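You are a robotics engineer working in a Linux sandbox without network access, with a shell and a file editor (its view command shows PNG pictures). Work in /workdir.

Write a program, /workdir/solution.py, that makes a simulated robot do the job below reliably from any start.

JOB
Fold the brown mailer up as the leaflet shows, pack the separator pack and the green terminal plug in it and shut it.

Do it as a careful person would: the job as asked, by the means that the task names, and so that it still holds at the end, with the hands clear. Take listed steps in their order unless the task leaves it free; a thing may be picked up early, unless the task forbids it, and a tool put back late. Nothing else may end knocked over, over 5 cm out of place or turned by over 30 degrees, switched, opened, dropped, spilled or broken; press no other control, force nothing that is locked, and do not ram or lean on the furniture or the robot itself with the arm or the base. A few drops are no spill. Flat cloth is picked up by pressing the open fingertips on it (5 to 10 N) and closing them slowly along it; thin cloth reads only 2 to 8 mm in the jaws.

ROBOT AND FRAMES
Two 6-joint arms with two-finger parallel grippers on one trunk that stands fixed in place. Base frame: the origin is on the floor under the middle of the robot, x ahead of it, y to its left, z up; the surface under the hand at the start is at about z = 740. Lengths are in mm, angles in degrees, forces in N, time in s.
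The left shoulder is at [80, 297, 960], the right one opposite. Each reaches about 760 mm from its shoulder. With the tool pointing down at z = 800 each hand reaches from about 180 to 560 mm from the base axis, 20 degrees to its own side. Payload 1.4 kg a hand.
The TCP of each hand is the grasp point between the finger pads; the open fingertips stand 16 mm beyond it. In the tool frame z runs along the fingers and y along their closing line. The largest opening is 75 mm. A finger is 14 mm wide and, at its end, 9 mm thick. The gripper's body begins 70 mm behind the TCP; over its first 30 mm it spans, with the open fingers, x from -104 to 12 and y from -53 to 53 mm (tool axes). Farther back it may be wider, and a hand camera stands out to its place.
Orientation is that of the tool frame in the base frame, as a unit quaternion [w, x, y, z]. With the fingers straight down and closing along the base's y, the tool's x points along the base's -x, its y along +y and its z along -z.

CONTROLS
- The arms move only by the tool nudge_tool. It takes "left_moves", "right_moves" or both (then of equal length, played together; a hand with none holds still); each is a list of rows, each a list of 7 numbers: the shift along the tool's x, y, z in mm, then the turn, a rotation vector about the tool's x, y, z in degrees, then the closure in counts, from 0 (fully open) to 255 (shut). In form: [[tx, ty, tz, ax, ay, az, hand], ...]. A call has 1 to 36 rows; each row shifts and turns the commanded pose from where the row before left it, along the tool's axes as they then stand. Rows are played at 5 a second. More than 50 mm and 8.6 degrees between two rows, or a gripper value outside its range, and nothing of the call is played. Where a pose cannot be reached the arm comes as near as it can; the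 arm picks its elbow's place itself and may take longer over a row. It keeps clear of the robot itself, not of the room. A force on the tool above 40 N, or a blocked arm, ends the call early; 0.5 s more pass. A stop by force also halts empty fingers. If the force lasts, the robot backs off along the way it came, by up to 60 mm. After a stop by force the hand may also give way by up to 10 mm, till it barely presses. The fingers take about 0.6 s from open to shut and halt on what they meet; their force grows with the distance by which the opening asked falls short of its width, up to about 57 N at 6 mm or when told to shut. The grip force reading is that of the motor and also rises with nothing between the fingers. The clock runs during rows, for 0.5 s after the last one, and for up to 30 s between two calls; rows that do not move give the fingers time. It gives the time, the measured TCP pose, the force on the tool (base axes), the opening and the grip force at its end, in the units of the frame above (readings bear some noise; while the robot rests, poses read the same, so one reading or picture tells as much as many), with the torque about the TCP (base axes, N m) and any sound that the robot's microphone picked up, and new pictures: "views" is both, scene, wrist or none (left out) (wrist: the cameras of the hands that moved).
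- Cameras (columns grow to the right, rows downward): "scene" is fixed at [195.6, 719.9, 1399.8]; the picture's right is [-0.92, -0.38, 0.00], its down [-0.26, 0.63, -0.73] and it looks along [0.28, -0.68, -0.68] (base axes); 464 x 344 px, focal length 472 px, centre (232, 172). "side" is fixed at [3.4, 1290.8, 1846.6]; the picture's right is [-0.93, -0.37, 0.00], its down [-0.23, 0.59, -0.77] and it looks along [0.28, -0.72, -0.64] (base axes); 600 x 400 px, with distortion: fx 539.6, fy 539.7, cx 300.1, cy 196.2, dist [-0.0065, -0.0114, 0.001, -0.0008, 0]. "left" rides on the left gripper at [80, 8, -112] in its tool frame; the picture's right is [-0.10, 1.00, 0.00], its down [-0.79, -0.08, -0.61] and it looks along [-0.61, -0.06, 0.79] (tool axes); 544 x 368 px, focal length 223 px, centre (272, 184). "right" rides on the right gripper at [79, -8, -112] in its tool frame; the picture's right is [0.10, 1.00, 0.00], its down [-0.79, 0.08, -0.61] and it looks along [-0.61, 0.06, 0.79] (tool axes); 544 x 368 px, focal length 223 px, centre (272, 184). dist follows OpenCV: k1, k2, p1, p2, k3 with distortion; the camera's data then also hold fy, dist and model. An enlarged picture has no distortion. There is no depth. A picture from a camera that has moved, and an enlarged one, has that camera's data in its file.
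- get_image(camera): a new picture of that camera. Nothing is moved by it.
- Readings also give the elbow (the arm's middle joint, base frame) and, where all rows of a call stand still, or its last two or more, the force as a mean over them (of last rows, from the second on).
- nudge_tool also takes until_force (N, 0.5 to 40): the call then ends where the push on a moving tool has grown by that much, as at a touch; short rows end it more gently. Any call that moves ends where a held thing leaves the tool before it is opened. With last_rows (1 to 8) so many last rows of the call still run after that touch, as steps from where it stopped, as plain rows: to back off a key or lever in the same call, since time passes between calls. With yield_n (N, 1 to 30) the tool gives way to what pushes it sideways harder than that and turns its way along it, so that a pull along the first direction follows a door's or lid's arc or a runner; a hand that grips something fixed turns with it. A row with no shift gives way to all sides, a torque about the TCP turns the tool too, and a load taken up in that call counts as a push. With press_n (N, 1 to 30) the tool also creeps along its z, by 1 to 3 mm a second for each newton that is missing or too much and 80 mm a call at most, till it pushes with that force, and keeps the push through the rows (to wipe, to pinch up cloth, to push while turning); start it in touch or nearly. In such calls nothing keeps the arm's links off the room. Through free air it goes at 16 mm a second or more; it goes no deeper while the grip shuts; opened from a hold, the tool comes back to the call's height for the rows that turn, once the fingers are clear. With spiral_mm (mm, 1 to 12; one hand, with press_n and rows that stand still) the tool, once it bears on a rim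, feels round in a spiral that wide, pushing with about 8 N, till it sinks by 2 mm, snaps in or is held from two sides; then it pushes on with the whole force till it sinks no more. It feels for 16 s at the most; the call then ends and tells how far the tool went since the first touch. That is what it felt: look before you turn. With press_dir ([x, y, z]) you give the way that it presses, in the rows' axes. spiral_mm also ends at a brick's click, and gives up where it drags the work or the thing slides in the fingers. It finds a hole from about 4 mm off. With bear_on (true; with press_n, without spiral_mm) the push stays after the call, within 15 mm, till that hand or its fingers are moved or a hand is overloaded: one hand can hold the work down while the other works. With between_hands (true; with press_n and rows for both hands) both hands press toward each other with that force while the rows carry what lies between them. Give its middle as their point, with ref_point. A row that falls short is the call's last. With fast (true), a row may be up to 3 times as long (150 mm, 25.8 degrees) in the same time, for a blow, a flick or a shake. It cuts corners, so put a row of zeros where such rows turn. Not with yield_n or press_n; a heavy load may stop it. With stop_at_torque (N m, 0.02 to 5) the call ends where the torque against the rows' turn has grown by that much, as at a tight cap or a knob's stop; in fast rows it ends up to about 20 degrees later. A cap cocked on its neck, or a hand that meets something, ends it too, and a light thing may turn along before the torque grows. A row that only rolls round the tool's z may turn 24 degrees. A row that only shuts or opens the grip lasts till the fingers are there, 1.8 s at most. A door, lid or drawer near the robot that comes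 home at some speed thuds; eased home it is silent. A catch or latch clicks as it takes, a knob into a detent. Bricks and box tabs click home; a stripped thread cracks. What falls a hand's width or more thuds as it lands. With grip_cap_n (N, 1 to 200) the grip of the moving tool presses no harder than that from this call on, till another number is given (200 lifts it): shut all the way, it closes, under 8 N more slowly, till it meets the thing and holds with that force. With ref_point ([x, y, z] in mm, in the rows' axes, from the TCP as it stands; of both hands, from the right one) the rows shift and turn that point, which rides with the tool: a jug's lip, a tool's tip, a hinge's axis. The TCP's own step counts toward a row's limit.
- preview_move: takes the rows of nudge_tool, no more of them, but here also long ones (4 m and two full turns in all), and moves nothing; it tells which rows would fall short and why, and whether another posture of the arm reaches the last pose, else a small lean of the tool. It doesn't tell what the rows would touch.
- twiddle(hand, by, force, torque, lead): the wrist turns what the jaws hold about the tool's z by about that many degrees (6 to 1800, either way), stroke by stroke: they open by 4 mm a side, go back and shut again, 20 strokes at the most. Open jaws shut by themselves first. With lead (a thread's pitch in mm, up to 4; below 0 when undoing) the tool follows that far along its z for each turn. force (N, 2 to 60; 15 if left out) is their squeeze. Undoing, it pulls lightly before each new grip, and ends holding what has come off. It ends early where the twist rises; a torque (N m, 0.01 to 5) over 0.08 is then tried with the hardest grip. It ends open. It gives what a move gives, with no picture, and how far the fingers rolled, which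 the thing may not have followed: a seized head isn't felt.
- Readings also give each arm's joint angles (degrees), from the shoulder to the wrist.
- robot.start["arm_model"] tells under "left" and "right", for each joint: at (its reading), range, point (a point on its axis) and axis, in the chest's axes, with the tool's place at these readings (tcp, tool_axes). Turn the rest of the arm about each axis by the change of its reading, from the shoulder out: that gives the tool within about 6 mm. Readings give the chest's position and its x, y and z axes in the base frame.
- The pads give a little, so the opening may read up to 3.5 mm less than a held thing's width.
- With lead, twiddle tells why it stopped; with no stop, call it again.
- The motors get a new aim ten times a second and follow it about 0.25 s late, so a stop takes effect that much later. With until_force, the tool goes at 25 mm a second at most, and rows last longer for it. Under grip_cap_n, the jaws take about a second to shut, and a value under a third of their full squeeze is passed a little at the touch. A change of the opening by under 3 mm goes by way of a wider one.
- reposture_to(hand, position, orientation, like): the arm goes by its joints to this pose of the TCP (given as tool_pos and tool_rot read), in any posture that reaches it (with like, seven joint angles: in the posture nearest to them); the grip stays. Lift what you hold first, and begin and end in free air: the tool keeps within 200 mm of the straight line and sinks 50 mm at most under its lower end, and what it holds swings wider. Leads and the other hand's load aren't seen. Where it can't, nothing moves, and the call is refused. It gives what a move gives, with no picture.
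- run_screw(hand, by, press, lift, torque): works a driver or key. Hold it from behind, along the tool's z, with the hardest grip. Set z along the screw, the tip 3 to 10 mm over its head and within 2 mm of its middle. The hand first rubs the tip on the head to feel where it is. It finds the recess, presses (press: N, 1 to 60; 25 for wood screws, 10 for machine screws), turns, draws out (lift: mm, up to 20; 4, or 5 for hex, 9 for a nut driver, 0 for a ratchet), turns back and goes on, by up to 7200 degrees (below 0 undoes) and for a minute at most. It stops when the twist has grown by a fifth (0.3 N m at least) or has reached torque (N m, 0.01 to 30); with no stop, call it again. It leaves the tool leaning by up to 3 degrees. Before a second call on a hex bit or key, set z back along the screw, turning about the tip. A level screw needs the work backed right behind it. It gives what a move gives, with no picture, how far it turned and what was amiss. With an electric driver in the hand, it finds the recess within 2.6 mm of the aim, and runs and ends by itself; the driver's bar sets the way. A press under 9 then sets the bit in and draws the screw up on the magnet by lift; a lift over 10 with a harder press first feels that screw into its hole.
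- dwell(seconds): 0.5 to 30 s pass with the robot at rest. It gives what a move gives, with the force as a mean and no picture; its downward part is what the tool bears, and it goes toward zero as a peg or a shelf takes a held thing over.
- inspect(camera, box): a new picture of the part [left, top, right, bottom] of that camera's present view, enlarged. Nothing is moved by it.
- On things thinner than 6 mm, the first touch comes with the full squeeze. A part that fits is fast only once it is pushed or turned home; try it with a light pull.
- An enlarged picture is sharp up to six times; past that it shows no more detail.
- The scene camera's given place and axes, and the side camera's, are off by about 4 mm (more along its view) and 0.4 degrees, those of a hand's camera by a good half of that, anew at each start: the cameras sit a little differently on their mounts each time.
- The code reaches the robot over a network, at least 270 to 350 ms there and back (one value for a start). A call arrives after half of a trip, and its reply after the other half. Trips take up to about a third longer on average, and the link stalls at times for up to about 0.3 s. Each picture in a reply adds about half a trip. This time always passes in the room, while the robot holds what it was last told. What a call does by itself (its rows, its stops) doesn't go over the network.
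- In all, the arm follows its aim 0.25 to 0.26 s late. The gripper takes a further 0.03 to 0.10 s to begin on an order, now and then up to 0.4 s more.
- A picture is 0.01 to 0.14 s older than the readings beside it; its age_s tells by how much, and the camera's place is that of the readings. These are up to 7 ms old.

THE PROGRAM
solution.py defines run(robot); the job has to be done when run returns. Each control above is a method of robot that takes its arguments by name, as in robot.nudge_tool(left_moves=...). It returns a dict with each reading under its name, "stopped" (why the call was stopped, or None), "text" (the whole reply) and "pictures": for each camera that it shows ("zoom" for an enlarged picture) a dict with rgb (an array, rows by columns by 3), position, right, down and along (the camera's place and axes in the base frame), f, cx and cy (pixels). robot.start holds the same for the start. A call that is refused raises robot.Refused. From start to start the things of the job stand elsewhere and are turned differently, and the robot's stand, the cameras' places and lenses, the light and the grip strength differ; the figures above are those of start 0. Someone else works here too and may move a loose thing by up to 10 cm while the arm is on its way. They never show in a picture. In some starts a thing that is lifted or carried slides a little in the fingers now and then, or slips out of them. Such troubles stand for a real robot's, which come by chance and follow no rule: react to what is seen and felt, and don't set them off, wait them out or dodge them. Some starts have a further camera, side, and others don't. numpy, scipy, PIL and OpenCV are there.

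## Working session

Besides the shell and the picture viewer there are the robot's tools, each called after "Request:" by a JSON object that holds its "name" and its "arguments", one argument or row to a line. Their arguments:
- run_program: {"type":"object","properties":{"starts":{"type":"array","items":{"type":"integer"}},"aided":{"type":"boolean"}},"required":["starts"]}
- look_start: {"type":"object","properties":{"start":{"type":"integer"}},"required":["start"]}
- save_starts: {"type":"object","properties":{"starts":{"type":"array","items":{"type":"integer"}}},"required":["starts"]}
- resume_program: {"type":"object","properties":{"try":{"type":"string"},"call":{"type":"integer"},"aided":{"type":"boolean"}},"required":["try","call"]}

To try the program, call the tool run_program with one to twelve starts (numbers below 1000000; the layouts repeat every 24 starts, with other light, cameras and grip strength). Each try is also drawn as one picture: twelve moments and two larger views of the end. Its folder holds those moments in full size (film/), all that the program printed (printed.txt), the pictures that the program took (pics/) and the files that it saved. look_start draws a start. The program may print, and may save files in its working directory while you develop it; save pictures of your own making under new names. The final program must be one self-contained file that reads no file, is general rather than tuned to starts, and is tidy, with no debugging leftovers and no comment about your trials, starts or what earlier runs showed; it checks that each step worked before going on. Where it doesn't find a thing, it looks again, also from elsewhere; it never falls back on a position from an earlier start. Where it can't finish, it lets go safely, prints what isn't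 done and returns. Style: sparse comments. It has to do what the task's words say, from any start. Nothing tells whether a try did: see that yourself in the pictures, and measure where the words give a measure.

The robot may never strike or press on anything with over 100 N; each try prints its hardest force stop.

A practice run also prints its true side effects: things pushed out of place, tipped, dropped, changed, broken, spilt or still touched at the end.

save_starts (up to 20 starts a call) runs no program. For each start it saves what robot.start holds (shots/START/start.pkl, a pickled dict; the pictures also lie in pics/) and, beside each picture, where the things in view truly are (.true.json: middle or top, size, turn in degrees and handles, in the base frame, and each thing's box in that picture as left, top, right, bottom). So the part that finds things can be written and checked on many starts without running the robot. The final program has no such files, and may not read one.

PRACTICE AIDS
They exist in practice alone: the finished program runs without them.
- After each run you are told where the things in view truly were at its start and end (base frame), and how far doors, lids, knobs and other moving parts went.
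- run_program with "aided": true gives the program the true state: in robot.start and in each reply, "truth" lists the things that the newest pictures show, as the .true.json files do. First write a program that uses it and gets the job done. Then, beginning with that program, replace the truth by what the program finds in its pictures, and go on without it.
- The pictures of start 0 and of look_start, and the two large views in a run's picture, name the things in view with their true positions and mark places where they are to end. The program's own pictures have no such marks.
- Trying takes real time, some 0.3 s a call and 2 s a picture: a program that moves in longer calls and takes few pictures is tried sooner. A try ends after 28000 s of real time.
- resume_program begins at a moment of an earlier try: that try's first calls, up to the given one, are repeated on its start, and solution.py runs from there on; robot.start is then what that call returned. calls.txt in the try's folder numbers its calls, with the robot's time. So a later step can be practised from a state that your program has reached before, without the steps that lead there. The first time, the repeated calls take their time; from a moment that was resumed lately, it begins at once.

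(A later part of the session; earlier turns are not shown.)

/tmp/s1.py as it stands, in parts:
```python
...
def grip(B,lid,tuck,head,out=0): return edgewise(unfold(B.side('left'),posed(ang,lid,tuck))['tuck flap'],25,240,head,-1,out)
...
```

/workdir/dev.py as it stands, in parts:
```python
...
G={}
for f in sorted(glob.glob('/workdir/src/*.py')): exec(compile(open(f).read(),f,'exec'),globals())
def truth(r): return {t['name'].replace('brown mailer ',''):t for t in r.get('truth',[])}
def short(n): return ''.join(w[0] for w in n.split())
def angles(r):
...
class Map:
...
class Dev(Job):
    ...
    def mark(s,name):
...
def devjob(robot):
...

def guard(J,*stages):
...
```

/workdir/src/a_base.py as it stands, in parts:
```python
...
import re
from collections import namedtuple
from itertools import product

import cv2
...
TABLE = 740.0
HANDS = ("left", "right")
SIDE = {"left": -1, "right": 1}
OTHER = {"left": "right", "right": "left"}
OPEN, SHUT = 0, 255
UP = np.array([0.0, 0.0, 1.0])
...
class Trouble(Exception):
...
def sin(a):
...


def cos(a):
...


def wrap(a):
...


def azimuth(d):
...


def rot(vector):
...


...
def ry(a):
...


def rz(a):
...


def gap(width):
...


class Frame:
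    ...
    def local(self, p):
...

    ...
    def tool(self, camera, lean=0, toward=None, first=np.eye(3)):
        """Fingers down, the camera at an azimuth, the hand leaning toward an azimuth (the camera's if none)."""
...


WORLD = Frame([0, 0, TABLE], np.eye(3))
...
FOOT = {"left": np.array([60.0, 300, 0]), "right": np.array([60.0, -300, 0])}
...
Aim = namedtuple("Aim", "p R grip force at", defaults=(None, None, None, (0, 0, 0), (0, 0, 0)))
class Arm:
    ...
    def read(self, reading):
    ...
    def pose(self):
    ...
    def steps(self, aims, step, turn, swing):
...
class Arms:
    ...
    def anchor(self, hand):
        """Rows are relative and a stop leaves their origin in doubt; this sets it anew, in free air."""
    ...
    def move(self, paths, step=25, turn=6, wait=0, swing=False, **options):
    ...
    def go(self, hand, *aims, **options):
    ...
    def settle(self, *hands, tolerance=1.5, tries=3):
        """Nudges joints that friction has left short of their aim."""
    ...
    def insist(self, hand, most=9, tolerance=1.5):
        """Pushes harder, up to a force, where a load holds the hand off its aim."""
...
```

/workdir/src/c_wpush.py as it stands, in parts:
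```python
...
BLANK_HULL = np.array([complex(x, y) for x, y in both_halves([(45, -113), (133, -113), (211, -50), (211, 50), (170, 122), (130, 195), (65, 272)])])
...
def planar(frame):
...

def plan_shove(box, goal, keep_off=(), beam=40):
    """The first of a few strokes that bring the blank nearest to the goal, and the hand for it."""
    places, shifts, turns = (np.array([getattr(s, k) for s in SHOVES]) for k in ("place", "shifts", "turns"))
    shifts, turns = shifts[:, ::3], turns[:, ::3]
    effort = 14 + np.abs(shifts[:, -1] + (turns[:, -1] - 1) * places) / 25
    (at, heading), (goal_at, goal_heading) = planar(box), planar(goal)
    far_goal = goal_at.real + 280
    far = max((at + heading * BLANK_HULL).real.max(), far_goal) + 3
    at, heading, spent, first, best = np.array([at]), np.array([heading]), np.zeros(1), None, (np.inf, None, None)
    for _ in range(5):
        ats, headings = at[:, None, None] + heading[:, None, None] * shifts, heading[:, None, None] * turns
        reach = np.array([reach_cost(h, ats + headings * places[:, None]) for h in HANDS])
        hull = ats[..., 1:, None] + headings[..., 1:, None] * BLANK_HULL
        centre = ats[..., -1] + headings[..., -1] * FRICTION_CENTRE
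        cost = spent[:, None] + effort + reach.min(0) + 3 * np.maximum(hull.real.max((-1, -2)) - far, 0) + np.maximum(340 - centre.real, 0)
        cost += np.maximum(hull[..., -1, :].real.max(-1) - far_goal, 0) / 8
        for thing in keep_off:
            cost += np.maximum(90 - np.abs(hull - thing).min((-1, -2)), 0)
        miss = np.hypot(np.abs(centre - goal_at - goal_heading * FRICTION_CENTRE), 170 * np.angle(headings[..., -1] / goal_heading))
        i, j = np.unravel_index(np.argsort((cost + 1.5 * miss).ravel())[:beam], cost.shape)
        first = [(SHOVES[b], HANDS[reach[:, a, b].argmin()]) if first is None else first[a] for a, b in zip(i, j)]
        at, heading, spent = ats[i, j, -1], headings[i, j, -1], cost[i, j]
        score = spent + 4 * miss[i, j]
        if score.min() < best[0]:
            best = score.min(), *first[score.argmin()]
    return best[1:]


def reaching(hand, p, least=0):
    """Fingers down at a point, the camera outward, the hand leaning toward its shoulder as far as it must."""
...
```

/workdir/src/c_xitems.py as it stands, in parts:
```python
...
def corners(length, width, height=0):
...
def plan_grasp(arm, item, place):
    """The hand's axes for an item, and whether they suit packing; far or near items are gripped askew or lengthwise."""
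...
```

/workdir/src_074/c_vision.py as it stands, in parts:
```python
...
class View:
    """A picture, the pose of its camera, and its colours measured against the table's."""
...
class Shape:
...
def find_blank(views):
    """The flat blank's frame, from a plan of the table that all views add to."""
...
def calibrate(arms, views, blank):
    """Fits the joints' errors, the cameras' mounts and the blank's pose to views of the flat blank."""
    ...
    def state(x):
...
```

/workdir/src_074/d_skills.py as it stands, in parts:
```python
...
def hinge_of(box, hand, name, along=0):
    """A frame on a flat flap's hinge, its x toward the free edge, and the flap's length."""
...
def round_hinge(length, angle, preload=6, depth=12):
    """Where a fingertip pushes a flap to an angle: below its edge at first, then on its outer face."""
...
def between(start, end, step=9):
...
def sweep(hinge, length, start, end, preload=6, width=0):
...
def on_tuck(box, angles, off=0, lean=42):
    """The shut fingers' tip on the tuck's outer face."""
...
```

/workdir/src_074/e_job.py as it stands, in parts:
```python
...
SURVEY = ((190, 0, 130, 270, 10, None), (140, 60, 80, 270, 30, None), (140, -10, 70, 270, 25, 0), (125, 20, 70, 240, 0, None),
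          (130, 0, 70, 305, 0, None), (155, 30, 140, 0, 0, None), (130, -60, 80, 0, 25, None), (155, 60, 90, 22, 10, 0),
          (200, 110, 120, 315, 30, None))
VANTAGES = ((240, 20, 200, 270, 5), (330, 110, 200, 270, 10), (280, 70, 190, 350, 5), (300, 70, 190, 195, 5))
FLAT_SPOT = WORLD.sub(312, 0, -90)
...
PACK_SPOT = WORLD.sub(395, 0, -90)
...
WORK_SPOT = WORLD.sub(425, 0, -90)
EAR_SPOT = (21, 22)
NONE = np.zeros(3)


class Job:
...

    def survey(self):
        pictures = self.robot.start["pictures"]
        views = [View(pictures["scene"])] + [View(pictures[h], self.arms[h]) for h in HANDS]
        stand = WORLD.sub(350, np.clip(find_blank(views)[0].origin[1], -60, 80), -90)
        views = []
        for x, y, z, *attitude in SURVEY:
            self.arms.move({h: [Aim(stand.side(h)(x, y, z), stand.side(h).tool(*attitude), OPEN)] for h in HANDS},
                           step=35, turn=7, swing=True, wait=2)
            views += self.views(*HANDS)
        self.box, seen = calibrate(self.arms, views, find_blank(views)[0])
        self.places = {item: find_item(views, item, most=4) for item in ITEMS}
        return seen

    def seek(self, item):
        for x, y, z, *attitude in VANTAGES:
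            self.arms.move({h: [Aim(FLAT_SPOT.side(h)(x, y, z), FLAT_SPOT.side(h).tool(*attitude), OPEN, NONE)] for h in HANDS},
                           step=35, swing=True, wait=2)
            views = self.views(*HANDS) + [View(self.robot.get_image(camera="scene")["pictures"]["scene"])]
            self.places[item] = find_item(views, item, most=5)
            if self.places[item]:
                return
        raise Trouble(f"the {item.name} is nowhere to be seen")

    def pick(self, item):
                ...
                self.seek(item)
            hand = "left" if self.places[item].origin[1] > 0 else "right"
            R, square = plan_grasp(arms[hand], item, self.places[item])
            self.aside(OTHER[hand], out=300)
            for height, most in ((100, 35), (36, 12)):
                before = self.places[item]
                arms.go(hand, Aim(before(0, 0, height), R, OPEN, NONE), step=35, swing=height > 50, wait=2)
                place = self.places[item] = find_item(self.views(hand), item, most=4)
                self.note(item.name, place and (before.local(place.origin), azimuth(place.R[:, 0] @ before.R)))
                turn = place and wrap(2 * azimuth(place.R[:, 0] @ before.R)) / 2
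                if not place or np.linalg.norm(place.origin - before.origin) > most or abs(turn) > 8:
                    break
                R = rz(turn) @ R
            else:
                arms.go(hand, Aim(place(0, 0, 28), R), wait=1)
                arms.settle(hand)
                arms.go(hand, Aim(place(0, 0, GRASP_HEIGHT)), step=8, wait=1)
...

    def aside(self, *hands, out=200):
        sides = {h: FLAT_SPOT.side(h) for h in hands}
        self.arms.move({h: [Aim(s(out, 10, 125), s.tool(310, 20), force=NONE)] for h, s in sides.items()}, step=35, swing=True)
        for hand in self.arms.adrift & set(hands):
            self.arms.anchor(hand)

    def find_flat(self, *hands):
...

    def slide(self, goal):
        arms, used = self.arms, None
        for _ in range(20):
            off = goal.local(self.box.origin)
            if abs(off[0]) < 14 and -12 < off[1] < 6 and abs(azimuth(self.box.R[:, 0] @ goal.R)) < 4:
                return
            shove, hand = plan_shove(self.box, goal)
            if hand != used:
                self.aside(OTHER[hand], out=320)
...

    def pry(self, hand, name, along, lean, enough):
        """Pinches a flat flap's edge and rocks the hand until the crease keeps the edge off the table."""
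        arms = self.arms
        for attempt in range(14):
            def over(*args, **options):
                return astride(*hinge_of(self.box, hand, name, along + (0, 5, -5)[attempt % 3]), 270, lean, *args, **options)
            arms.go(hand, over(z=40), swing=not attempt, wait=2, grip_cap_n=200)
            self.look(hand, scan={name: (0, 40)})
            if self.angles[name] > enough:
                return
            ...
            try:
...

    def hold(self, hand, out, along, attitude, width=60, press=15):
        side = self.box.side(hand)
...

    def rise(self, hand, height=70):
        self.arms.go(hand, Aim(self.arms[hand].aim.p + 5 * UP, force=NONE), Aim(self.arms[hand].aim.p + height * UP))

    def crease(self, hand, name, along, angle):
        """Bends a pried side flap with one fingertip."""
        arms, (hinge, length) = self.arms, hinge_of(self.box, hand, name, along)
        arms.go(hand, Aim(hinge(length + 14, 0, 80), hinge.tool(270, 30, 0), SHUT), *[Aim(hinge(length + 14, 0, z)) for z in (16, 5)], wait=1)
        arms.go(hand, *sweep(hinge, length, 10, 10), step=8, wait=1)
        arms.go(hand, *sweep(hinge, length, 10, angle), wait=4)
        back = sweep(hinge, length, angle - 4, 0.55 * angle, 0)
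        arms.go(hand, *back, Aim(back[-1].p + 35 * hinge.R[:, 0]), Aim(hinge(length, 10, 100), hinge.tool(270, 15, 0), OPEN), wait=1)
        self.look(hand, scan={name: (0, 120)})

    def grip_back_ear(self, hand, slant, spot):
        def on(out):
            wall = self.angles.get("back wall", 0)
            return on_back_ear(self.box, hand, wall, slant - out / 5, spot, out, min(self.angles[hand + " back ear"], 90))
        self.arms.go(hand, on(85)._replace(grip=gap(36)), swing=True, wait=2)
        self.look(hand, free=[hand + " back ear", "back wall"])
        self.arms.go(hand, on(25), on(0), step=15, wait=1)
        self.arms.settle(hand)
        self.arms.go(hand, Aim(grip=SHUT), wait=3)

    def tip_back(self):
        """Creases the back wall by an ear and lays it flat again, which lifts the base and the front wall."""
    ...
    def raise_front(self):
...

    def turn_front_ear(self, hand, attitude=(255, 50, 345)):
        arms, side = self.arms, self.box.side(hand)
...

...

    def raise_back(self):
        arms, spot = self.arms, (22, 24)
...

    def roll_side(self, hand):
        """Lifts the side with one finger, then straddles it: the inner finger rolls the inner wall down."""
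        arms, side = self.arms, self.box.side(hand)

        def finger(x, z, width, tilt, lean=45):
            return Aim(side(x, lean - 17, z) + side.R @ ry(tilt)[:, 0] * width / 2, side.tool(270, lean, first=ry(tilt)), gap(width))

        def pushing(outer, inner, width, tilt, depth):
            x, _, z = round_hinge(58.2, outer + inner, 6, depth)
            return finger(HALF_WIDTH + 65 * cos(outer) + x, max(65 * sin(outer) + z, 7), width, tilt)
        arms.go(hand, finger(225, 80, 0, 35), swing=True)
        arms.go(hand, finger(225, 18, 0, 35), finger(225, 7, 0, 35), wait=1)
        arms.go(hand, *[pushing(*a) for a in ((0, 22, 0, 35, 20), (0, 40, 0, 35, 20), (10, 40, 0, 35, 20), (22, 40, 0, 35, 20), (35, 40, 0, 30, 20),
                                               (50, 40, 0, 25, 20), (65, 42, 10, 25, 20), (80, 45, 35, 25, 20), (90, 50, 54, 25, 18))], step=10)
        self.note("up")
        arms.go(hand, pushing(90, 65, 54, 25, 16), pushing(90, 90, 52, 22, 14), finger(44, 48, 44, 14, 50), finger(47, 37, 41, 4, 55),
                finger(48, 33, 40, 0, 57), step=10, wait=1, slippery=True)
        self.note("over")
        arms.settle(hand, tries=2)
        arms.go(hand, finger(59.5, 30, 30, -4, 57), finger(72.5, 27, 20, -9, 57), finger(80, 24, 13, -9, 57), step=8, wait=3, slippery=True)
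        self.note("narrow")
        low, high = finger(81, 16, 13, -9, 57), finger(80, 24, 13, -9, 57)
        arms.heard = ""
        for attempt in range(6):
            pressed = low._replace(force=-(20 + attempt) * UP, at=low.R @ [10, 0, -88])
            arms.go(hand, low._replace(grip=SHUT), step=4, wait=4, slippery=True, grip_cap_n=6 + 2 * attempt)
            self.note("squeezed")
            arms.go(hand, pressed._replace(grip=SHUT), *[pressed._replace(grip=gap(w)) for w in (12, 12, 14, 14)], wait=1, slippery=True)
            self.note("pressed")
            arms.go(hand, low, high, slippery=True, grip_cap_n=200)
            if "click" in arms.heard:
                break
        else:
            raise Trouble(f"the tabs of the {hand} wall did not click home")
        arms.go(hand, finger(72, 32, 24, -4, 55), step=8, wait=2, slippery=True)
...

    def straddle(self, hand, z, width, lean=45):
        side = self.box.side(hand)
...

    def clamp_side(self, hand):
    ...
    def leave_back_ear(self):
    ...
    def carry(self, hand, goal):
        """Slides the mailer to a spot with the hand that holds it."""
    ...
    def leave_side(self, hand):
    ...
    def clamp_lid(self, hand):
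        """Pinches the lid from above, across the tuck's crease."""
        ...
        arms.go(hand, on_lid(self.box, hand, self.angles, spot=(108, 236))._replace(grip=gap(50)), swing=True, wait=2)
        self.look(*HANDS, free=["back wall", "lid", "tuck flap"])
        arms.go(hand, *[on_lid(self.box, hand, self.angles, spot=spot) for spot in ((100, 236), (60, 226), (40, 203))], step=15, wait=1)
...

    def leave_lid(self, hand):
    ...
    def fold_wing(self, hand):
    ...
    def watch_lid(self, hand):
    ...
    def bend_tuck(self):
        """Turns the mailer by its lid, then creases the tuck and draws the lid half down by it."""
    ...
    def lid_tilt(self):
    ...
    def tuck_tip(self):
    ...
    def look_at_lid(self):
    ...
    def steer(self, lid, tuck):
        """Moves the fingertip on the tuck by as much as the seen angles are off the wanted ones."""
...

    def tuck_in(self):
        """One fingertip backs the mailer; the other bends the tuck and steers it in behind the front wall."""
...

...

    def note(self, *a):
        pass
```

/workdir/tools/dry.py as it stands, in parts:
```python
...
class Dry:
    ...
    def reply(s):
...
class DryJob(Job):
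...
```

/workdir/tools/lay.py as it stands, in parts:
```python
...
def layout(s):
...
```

```bash
cd /workdir; python3 - <<'E'
f='src/e_job.py'; s=open(f).read()
def sub(a,b):
    global s
    assert s.count(a)==1,(s.count(a),a); s=s.replace(a,b)
def between_(a,b,new):
    global s
    i=s.index(a); j=s.index(b,i); s=s[:i]+new+s[j:]
sub('''VANTAGES = ((240, 20, 200, 270, 5), (330, 110, 200, 270, 10), (280, 70, 190, 350, 5), (300, 70, 190, 195, 5))''',
    '''VANTAGES = ((240, 20, 200, 270, 5), (330, 110, 200, 270, 10), (280, 70, 190, 350, 5), (300, 70, 190, 195, 5), (165, 20, 200, 300, 20))''')
sub('EAR_SPOT = (21, 22)\n','''EAR_SPOT = (21, 22)
LOCKING_GRIPS = ((10, -4), (10, -4), (13, -7), (7, -3), (10, -6), (13, -8), (7, -5), (10, -2))
''')
between_('    def survey(self):','    def seek(self','''    def survey(self):
        """Finds the blank and the items, and learns the arms' errors from many views of the blank."""
        pictures = self.robot.start["pictures"]
        views = [View(pictures["scene"])] + [View(pictures[h], self.arms[h]) for h in HANDS]
        for _ in range(3):
            stand = WORLD.sub(350, np.clip(find_blank(views)[0].origin[1], -60, 80), -90)
            views = []
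            for x, y, z, *attitude in SURVEY:
                self.arms.move({h: [Aim(stand.side(h)(x, y, z), stand.side(h).tool(*attitude), OPEN)] for h in HANDS},
                               step=35, turn=7, swing=True, wait=2)
                views += self.views(*HANDS)
            self.box, seen = calibrate(self.arms, views, find_blank(views)[0])
            self.note("survey", seen)
            if min(seen.values()) >= 7:
                break
        if min(seen.values()) < 4:
            raise Trouble("the blank was not seen clearly")
        self.places = {item: find_item(views, item, most=4) for item in ITEMS}

''')
between_('    def seek(self','    def aside(self','''    def locate(self, item):
        """Where an item lies; if that is not known, it is sought from one place after another."""
        for x, y, z, *attitude in 2 * VANTAGES:
            if self.places[item]:
                return self.places[item]
            self.arms.move({h: [Aim(FLAT_SPOT.side(h)(x, y, z), FLAT_SPOT.side(h).tool(*attitude), OPEN, NONE)] for h in HANDS},
                           step=35, swing=True, wait=2)
            views = self.views(*HANDS) + [View(self.robot.get_image(camera="scene")["pictures"]["scene"])]
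            self.places[item] = find_item(views, item, most=5)
        raise Trouble(f"the {item.name} is nowhere to be seen")

    def pick(self, item):
        """Grips an item, looking again on the way down; gives the hand, and whether its grip suits packing."""
        arms = self.arms
        for _ in range(8):
            hand = "left" if self.locate(item).origin[1] > 0 else "right"
            R, square = plan_grasp(arms[hand], item, self.places[item])
            self.aside(OTHER[hand], out=300)
            for height, most in ((100, 35), (36, 12)):
                before = self.places[item]
                arms.go(hand, Aim(before(0, 0, height), R, OPEN, NONE), step=35, swing=height > 50, wait=2, grip_cap_n=200)
                place = self.places[item] = find_item(self.views(hand), item, most=4)
                self.note(item.name, place and (before.local(place.origin), azimuth(place.R[:, 0] @ before.R)))
                turn = place and wrap(2 * azimuth(place.R[:, 0] @ before.R)) / 2
                if not place or np.linalg.norm(place.origin - before.origin) > most or abs(turn) > 8:
                    break
                R = rz(turn) @ R
            else:
                with suppress(Stopped):
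                    arms.go(hand, Aim(place(0, 0, 28), R), wait=1)
                    arms.settle(hand)
                    arms.go(hand, Aim(place(0, 0, GRASP_HEIGHT)), step=8, wait=1)
                    arms.settle(hand, tries=2)
                    arms.go(hand, Aim(grip=SHUT), wait=9, grip_cap_n=30)
                    self.note("gripped", arms[hand].width, place.local(arms[hand].pose()[0]))
                    if arms[hand].width > 14:
                        return hand, square
                arms.go(hand, Aim(grip=OPEN), wait=2, grip_cap_n=200)
            if height < 50:
                self.rise(hand)
        raise Trouble(f"the {item.name} could not be picked up")

    def put_down(self, hand, p):
        arms = self.arms
        arms.go(hand, Aim(p + 18 * UP), wait=1)
        arms.settle(hand, tries=2)
        arms.go(hand, Aim(p), step=6, wait=2)
        arms.go(hand, Aim(grip=gap(arms[hand].width + 12)), wait=2, grip_cap_n=200)
        arms.go(hand, Aim(p + 15 * UP), Aim(p + 85 * UP))

    def set_aside(self, item, hand):
        """Carries a held item, just over the table, to where it is out of the way and easy to grip."""
        arm, side = self.arms[hand], -SIDE[hand]
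        at, heading = planar(self.box)
        spot = WORLD.sub(390, side * np.clip((side * (at + heading * BLANK_HULL).imag).max() + 90, 390, 480))
        self.arms.go(hand, Aim(arm.aim.p + 16 * UP), Aim(spot(0, 0, GRASP_HEIGHT + 18), rz(180 - azimuth(arm.aim.R[:, 0])) @ arm.aim.R))
        self.put_down(hand, spot(0, 0, GRASP_HEIGHT))
        self.arms.go(hand, Aim(grip=OPEN), wait=2)
        self.places[item] = find_item(self.views(hand), item, most=4)

    def put_in(self, item, hand):
        arms, side = self.arms, self.box.side(hand)
        arms.go(hand, Aim(arms[hand].aim.p + 16 * UP), Aim(side(220, -25, 30), self.box.tool(270, PACKING_LEAN)), wait=2)
        self.look(hand, free=["back wall", "lid"])
        arms.go(hand, Aim(self.box.side(hand)(170, -25, 92)), Aim(self.box(item.spot, -15, 92)), Aim(self.box(item.spot, 0, 85)), wait=1)
        arms.settle(hand, tries=2)
        self.put_down(hand, self.box(item.spot, 0, GRASP_HEIGHT + CARD))
        arms.go(hand, Aim(self.box(item.spot, -45, 200), self.box.tool(270, 15), OPEN), wait=2)
        self.look(hand, free=["back wall", "lid"])
        self.places[item] = find_item(self.views(hand), item, CARD, 4)
        arms.go(hand, Aim(side(200, -45, 200)))

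    def shift(self, item, packing=False):
        """Takes an item into the mailer or aside; one that slips on the way is looked for anew."""
        hand, square = self.pick(item)
        try:
            (self.put_in if packing and square else self.set_aside)(item, hand)
        except Stopped:
            self.release(hand)
            self.places[item] = find_item(self.views(hand), item, most=4)

    def is_clear(self, item):
        place = self.locate(item).origin
        at, heading = planar(self.box)
        near = np.abs(at + heading * BLANK_HULL - complex(*place[:2])).min()
        return abs(place[1]) > 340 and near > 70 and abs(self.box.local(place)[0]) > 200

    def is_packed(self, item):
        place = self.locate(item)
        x, y, _ = self.box.local(place.origin + corners(item.length, item.width) @ place.R.T).T
        self.note(item.name, x.min().round(), x.max().round(), y.min().round(), y.max().round())
        return np.abs(x).max() < HALF_WIDTH and np.abs(y).max() < HALF_DEPTH + 10

    def clear_table(self):
        for item in ITEMS:
            for _ in range(4):
                if self.is_clear(item):
                    break
                self.shift(item)
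                if abs(self.locate(item).origin[1]) > 360:
                    break

    def pack(self):
        for item in ITEMS:
            for _ in range(6):
                self.shift(item, packing=True)
                if self.is_packed(item):
                    break
            else:
                raise Trouble(f"the {item.name} is not in the mailer")

    def release(self, hand):
        """Opens a hand a little and draws it back the way its fingers point."""
        arm = self.arms[hand]
        p, R = arm.pose()
        self.arms.go(hand, Aim(p, R, gap(arm.width + 14), NONE), wait=3, grip_cap_n=200, slippery=True)
        self.arms.go(hand, Aim(p - 50 * R[:, 2] + 40 * UP), wait=2)

''')
sub('''        for hand in self.arms.adrift & set(hands):
            self.arms.anchor(hand)
''','')
between_('    def slide(self','    def pry(self','''    def shove(self, hand, shove):
        """One stroke of a fingertip against the blank's edge; none if the blank has moved meanwhile."""
        arms, start, path = self.arms, shove.place + 11 * shove.out, shove.shifts + shove.turns * shove.place
        first, last = (np.linalg.norm((self.box(p.real, p.imag, 0) - FOOT[hand])[:2]) for p in (start, path[-1]))

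        def at(place, z, force=NONE):
            p = self.box(place.real, place.imag, z)
            return Aim(p, reaching(hand, p, -15 if last > first + 5 else 0), SHUT, force)

        def tip():
            return complex(*self.box.local(arms[hand].pose()[0])[:2])
        arms.go(hand, at(start, 70), step=35, swing=True, wait=2)
        before = self.box
        self.find_flat(hand)
        if np.linalg.norm(self.box.origin - before.origin) > 20 or arms[hand].aim.p[2] > TABLE + 80:
            return
        arms.go(hand, at(start, 8), wait=1)
        arms.settle(hand, tries=1)
        arms.go(hand, *[at(p, -1, -1.5 * UP) for p in (start, *path)], step=10, wait=2)
        lag = path[-1] - tip()
        if 3 < abs(lag) < 30:
            arms.go(hand, at(path[-1] + 0.9 * lag, 0, -UP), step=8, wait=2)
        self.note(hand[0], np.round(shove.place), np.round(path[-1]), round(last - first), self.box.local(arms[hand].pose()[0]), arms[hand].force @ self.box.R)
        back = tip() + 4 * shove.out * shove.turns[-1]
        arms.go(hand, at(back, 8), at(back, 110), wait=2)
        self.box = self.box.sub(shove.shifts[-1].real, shove.shifts[-1].imag, np.degrees(np.angle(shove.turns[-1])))

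    def slide(self):
        """Pushes the blank to where both hands can work on it."""
        used, failed = None, []
        for _ in range(24):
            off = FLAT_SPOT.local(self.box.origin)
            if abs(off[0]) < 14 and -12 < off[1] < 6 and abs(azimuth(self.box.R[:, 0] @ FLAT_SPOT.R)) < 4:
                return self.aside(*HANDS)
            shove, hand = plan_shove(self.box, FLAT_SPOT, [planar(p)[0] for p in self.places.values() if p], failed)
            if hand != used:
                self.aside(OTHER[hand], out=320)
            try:
                self.shove(hand, shove)
                used, failed = hand, []
            except Trouble as trouble:
                self.note(trouble)
                failed.append(shove.place)
                self.rise(hand)
                self.aside(hand)
            self.find_flat(hand)
        raise Trouble("the blank could not be slid into place")

''')
between_('    def hold(self','    def rise(self','''    def hold(self, hand, out, along, attitude, width=60, press=15, flat=False):
        """Pins the card with the fingertips; a flat blank is checked first and, if it has moved, slid back."""
        for _ in range(4):
            before, side = self.box, self.box.side(hand)
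            self.arms.go(hand, Aim(side(out, along, 90), side.tool(*attitude), gap(width)), swing=True, wait=2 * flat)
            if flat:
                self.find_flat(hand)
            if np.linalg.norm(self.box.origin - before.origin) < 15 and abs(azimuth(self.box.R[:, 0] @ before.R)) < 6:
                break
            self.slide()
        side = self.box.side(hand)
        self.arms.go(hand, *[Aim(side(out, along, z)) for z in (18, 11, 6)], Aim(side(out, along, 3), force=-press * UP), wait=1)

''')
between_('    def turn_front_ear(','    def raise_back(','''    def turn_front_ear(self, hand, attitude):
        arms, side, name = self.arms, self.box.side(hand), hand + " front ear"
        corner = side.sub(83.4, -HALF_DEPTH - 35 * cos(self.angles["front wall"]))

        def behind(a, z=32, off=6):
            return Aim(corner(39 * cos(a) + off * sin(a), 39 * sin(a) - off * cos(a), z))
        for attempt in range(3):
            arms.go(hand, behind(0, 90, 18)._replace(R=side.tool(*attitude), grip=SHUT), swing=True)
            arms.go(hand, behind(0, off=18), wait=1)
            arms.go(hand, *map(behind, between(0, 155 + 7 * attempt)), wait=8)
            self.note("over")
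            arms.go(hand, *map(behind, between(150, 105)), behind(100, 50), behind(90, 75), Aim(side(190, -70, 110), side.tool(290, 25), OPEN), wait=1)
            self.look(hand, scan={name: (0, 120)}, free=["front wall"])
            if self.angles[name] > 77:
                return
        raise Trouble(f"the {name} did not stay turned in")

''')
between_('    def roll_side(','    def straddle(','''    def roll_side(self, hand):
        """Lifts the side with one finger, rolls the inner wall down between both, and presses the tabs home with the palm."""
        arms, side = self.arms, self.box.side(hand)

        def finger(x, z, width, tilt, lean=45, back=0):
            return Aim(side(x, lean - 17 + back, z) + side.R @ ry(tilt)[:, 0] * width / 2, side.tool(270, lean, first=ry(tilt)), gap(width), NONE)

        def pushing(outer, inner, width, tilt, depth):
            x, _, z = round_hinge(58.2, outer + inner, 6, depth)
            return finger(HALF_WIDTH + 65 * cos(outer) + x, max(65 * sin(outer) + z, 7), width, tilt)
        arms.heard = ""
        arms.go(hand, finger(225, 80, 0, 35), swing=True)
        arms.go(hand, finger(225, 18, 0, 35), finger(225, 7, 0, 35), wait=1)
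        arms.go(hand, *[pushing(*a) for a in ((0, 22, 0, 35, 20), (0, 40, 0, 35, 20), (10, 40, 0, 35, 20), (22, 40, 0, 35, 20), (35, 40, 0, 30, 20),
                                               (50, 40, 0, 25, 20), (65, 42, 10, 25, 20), (80, 45, 35, 25, 20), (90, 50, 54, 25, 18))], step=10)
        self.note("up")
        arms.go(hand, pushing(90, 65, 54, 25, 16), pushing(90, 90, 52, 22, 14), finger(44, 48, 44, 14, 50), finger(47, 37, 41, 6, 55),
                finger(48, 33, 40, 3, 57), step=10, wait=1, slippery=True)
        self.note("over")
        arms.settle(hand, tries=2)
        arms.go(hand, finger(59.5, 30, 30, 0, 57), finger(72.5, 27, 18, -3, 57), finger(80, 24, 10, -4, 57, 4), step=8, wait=3, slippery=True)
        self.note("narrow")
        for (width, tilt), force in product(LOCKING_GRIPS, (8, 15, 20, 24, 0)):
            if "click" in arms.heard:
                break
            low = finger(78 - tilt / 2, 11 if force else 19, width, tilt, 57, 5)
            arms.go(hand, low._replace(force=-force * UP, at=low.R @ [0, 0, -88]), step=4, wait=3, slippery=True)
            self.note("pressed", width, force)
        if "click" not in arms.heard:
            raise Trouble(f"the tabs of the {hand} wall did not click home")
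        arms.go(hand, finger(80, 20, 13, -4, 57, 4), finger(72, 32, 24, -2, 55), step=8, wait=2, slippery=True)
        self.angles.update({f"{hand} {name}": 90 for name in ("outer wall", "wall top", "inner wall", "front ear", "back ear")})

''')
between_('    def tuck_in(self','    def note(self','''    def tuck_in(self, pressing):
        """One fingertip backs the mailer; the other bends the tuck and steers it in behind the front wall."""
        arms = self.arms
        arms.go("left", Aim(self.box(-70, 100, 150), self.box.tool(180, 42, 150), SHUT), Aim(self.box(4, 82, 50)), wait=1)
        arms.go("left", Aim(self.box(4, 58, 48)), step=6, wait=1)
        arms.settle("left")
        self.look(*HANDS, free=["back wall", "lid", "tuck flap"])
        arms.go("right", on_tuck(self.box, self.angles, 35), on_tuck(self.box, self.angles, 5), wait=1)
        arms.settle("right")
        arms.go("right", on_tuck(self.box, self.angles), wait=1)
        lid = max(self.lid_tilt() + 2, 44)
        self.steer(lid, self.angles["tuck flap"] + 10)
        self.steer(lid, 88)
        for _ in range(4):
            self.steer(lid + 2, 110)
            if self.tuck_tip()[1] > -47:
                self.steer(62, 109)
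                self.steer(72, 101)
                if pressing:
                    return self.press_home()
                break
        arms.move({"right": [on_tuck(self.box, self.angles, 12), Aim(self.box(0, -80, 120), force=NONE)], "left": [Aim(force=NONE)]}, step=6, wait=2)
        arms.go("left", Aim(self.box(-10, 85, 60)), Aim(self.box(-90, 90, 170)))

    def press_home(self):
        """While one fingertip holds the tuck through the notch, the other comes round and presses the lid down."""
        arms = self.arms
        arms.move({"right": [Aim(arms["right"].pose()[0], force=self.box.R @ [0, 2, -6])], "left": [Aim(force=NONE)]}, wait=2)
        self.note("held")
        arms.go("left", Aim(self.box(0, 78, 54)), Aim(self.box(-12, 72, 125), self.box.tool(180, 42, 135)), Aim(self.box(-25, 15, 112)), wait=1)
        self.look("right", scan={"lid": (45, 95)})
        self.note("round")
        if self.lid_tilt() > 66:
            arms.go("left", Aim(self.box(-25, 15, 80)), Aim(self.box(-25, 15, 63), force=-6 * UP), step=6, wait=2)
            self.note("pressed")
        arms.go("right", Aim(force=NONE), Aim(self.box(0, -75, 70)), Aim(self.box(0, -100, 110)), step=8, wait=2)
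        self.note("right off")
        arms.go("left", Aim(force=NONE), Aim(self.box(-25, 15, 80)), Aim(self.box(-90, 30, 190)))

    def shut(self):
        arms = self.arms
        arms.go("left", Aim(self.box(-140, -50, 215)))
        for attempt in range(9):
            self.look_at_lid()
            if self.lid_tilt() > 88:
                return
            if self.lid_tilt() < 66:
                self.tuck_in(pressing=attempt % 3 < 2)
                continue
            arms.go("right", Aim(self.box(0, -33, 130), self.box.tool(270, 35), SHUT), Aim(self.box(0, -33, 100)))
            arms.go("right", Aim(self.box(0, -33, 62 - attempt)), step=6, wait=1)
            arms.insist("right", 7)
            self.rise("right")
        raise Trouble("the lid would not stay shut")

    def lay_out(self):
        self.aside(*HANDS)
        self.find_flat(*HANDS)
        self.slide()

    def lift_flaps(self):
        for hand in HANDS:
            self.hold(OTHER[hand], 125, 0, (0, 30), flat=True)
            self.pry(hand, hand + " inner wall", 5, -15, 17)
            self.pry(hand, hand + " back ear", 80, 22, 13)
            self.rise(OTHER[hand])
            self.aside(*HANDS)

    def crease_back_ears(self):
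        for hand in HANDS[::-1]:
            self.hold(OTHER[hand], 48, 5, (0, 20))
            self.crease(hand, hand + " back ear", 84, 178)
            self.rise(OTHER[hand])
            self.aside(*HANDS)

    def raise_walls(self):
        self.tip_back()
        self.raise_front()
        self.turn_front_ear("right", (255, 50, 345))
        self.raise_back()

    def lock_sides(self):
        self.roll_side("right")
        self.clamp_side("right")
        self.leave_back_ear()
        self.turn_front_ear("left", (270, 22, 275))
        self.roll_side("left")
        self.leave_side("left")
        self.watch_lid("left")
        self.look("left", free=["back wall", "lid"])
        self.carry("right", PACK_SPOT)
        self.leave_side("right")
        self.watch_lid("right")
        self.look(*HANDS, free=["back wall", "lid"])

    def fold_wings(self):
        for hand in HANDS:
            self.watch_lid(hand)
        self.clamp_lid("right")
        self.fold_wing("left")
        self.leave_lid("right")
        self.watch_lid("right")
        self.clamp_lid("left")
        self.fold_wing("right")

''')
s+='''

STAGES = ((Job.survey, "find the mailer"), (Job.clear_table, "make room"), (Job.lay_out, "lay the blank out"),
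          (Job.lift_flaps, "lift the flaps' edges"), (Job.crease_back_ears, "crease the back ears"),
          (Job.raise_walls, "raise the front and back walls"), (Job.lock_sides, "roll and lock the sides"),
          (Job.pack, "pack the separator pack and the plug"), (Job.fold_wings, "fold the wings"),
          (Job.bend_tuck, "fold the tuck"), (Job.shut, "shut the lid"))


def run(robot):
    job = Job(robot)
    for i, (stage, _) in enumerate(STAGES):
        try:
            stage(job)
        except (Trouble, robot.Refused) as trouble:
            for hand in HANDS:
                with suppress(Trouble, robot.Refused):
                    job.release(hand)
            print(f"Stopped because {trouble}. Not done:", "; ".join(name for _, name in STAGES[i:]))
            return
    print("The mailer is folded, packed and shut.")
'''
between_('    def crease(self','    def grip_back_ear(','''    def crease(self, hand, name, along, angle):
        """Bends a pried side flap with one fingertip."""
        arms = self.arms
        for _ in range(3):
            hinge, length = hinge_of(self.box, hand, name, along)
            arms.go(hand, Aim(hinge(length + 14, 0, 80), hinge.tool(270, 30, 0), SHUT), *[Aim(hinge(length + 14, 0, z)) for z in (16, 5)], wait=1)
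            arms.go(hand, *sweep(hinge, length, 10, 10), step=8, wait=1)
            arms.go(hand, *sweep(hinge, length, 10, angle), wait=4)
            back = sweep(hinge, length, angle - 4, 0.55 * angle, 0)
            arms.go(hand, *back, Aim(back[-1].p + 35 * hinge.R[:, 0]), Aim(hinge(length, 10, 100), hinge.tool(270, 15, 0), OPEN), wait=1)
            self.look(hand, scan={name: (0, 120)})
            if self.angles[name] > 80:
                return
            if self.angles[name] < 13:
                self.pry(hand, name, 80, 22, 13)
        raise Trouble(f"the {name} could not be creased")

''')
open(f,'w').write(s)
f='src/a_base.py'; s=open(f).read()
sub('from collections import namedtuple\n','from collections import namedtuple\nfrom contextlib import suppress\n'); open(f,'w').write(s)
f='src/c_wpush.py'; s=open(f).read()
sub('keep_off=(), beam=40','keep_off, failed, beam=40')
sub('''        miss = np.hypot(''','''        if first is None:
            cost += 1000 * np.isin(places, failed)
        miss = np.hypot(''')
open(f,'w').write(s)
E
cat > steps.py <<'E'
def staged(i,name):
    def f(J):
        J.cam='scene' if i>=5 and name!='pack' else None
        STAGES[i][0](J) if name!='survey' else J.survey()
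        if name=='survey': J.M=Map(J.box,J.robot.start); print('SURVEY',J.box.origin-J.M.T.origin)
        J.mark(name)
    f.__name__=name; return f
NAMES='survey clear slid pried ears back box pack wings tuck shut'.split()
ALL=[staged(i,n) for i,n in enumerate(NAMES)]
def after(name): return ALL[NAMES.index(name)+1:]
E
cat > tools/build.py <<'E'
import glob,re,ast
s=''.join(open(f).read() for f in sorted(glob.glob('/workdir/src/*.py')))
s=s.replace('''
    def note(self, *a):
        pass
''','')
s=''.join(l for l in s.splitlines(True) if not l.strip().startswith('self.note('))
s=re.sub(r'except (\w+) as (\w+):\n((?:(?!\n\n).)*?\n\n)',lambda m:m[0],s,flags=re.S)
tree=ast.parse(s); lines=s.splitlines(True)
for h in ast.walk(tree):
    if isinstance(h,ast.ExceptHandler) and h.name and not any(isinstance(n,ast.Name) and n.id==h.name for n in ast.walk(h)):
        lines[h.lineno-1]=lines[h.lineno-1].replace(f' as {h.name}:',':')
s=''.join(lines); compile(s,'solution.py','exec'); open('/workdir/final.py','w').write(s); print(len(lines),'lines')
E
python3 tools/build.py
cat > drv.py <<'E'
exec(open('/workdir/dev.py').read())
def run(robot):
    J=devjob(robot); guard(J,*ALL)
E
cp drv.py solution.py
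cat > /tmp/t.py <<'E'
import os; os.chdir('/workdir')
src=open('tools/dry.py').read(); exec(src)
import time
# quick kinematic pass without clearance clouds
class Quick(Dry):
    def nudge_tool(s,**k):
        for h in HANDS:
            for r in k.get(h+'_moves',[]):
                assert np.linalg.norm(r[:3])<=50 and np.linalg.norm(r[3:6])<=8.6 and len(k[h+'_moves'])<=36
                p,R,_=s.state[h]; s.state[h]=[p+R@r[:3],R@rot(r[3:6]),r[6]]
        return s.reply()
class Q(DryJob):
    def find_flat(s,*h): return 200,.9
    def look(s,*h,scan={},free=()):
        if 'tuck flap' in scan or 'lid' in scan: return 200,.9
        return DryJob.look(s,*h,scan=scan,free=free)
    def views(s,*h): return []
exec(open('tools/lay.py').read())
for st in (2,7,16):
    J=Q(Quick(22)); L=layout(st); J.box=L['brown mailer']; J.places={i:WORLD.sub(390,y) for i,y in zip(ITEMS,(390,-390))}
    J.note=lambda *a: print(*a[:4]) if a and (a[0] in ('l','r') or isinstance(a[0],Exception)) else None
    t=time.time(); J.lay_out(); print(st,time.time()-t)
J.note=lambda *a:None
J.lift_flaps(); J.crease_back_ears(); J.raise_walls(); J.lock_sides()
J.robot.min_width=30
find_item=lambda v,item,floor=0,most=0: J.box.sub(item.spot,0,90) if floor else J.places[item]
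J.pack(); J.robot.min_width=0; J.fold_wings(); J.bend_tuck(); J.look_at_lid(); J.tuck_in(True); J.tuck_in(False); print('ok')
E
python3 /tmp/t.py
```

```text
1526 lines
r (138+60j) (64-33j) -35
r (-138-60j) (-131+108j) -58
r (138+60j) (99-103j) -90
l (-136+177j) (-55+202j) 70
r (138-60j) (-22-108j) -150
r (-136+177j) (-62+219j) 5
l (138-60j) (80-45j) -60
r (215+0j) (200-20j) -15
2 4.06914210319519
l (138-60j) (180+102j) -22
r (-138+60j) (-100-16j) 0
l (-138+60j) (-99-103j) -156
l (80+220j) (-88+217j) -22
l (-215+0j) (-130-0j) 2
7 2.4277732372283936
r (138+60j) (99-103j) -171
r (138-60j) (54-67j) 18
r (215+0j) (206-12j) -7
16 1.0295069217681885Traceback (most recent call last):
  File "/tmp/t.py", line 27, in <module>
    J.pack(); J.robot.min_width=0; J.fold_wings(); J.bend_tuck(); J.look_at_lid(); J.tuck_in(True); J.tuck_in(False); print('ok')
                                                   ~~~~~~~~~~~^^
  File "/workdir/src/e_job.py", line 507, in bend_tuck
    lid = self.lid_tilt()
  File "/workdir/src/e_job.py", line 525, in lid_tilt
    return self.angles["lid"] + self.angles["back wall"] - 90
           ~~~~~~~~~~~^^^^^^^
KeyError: 'lid'
```

```bash
cd /workdir; sed -i 's/^J.robot.min_width=30/J.robot.min_width=30; J.angles.update({"lid":0,"tuck flap":0})/' /tmp/t.py; cp /tmp/t.py tools/quick.py; python3 tools/quick.py | tail -3
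```

```text
r (215+0j) (206-12j) -7
16 0.9653539657592773
ok
```

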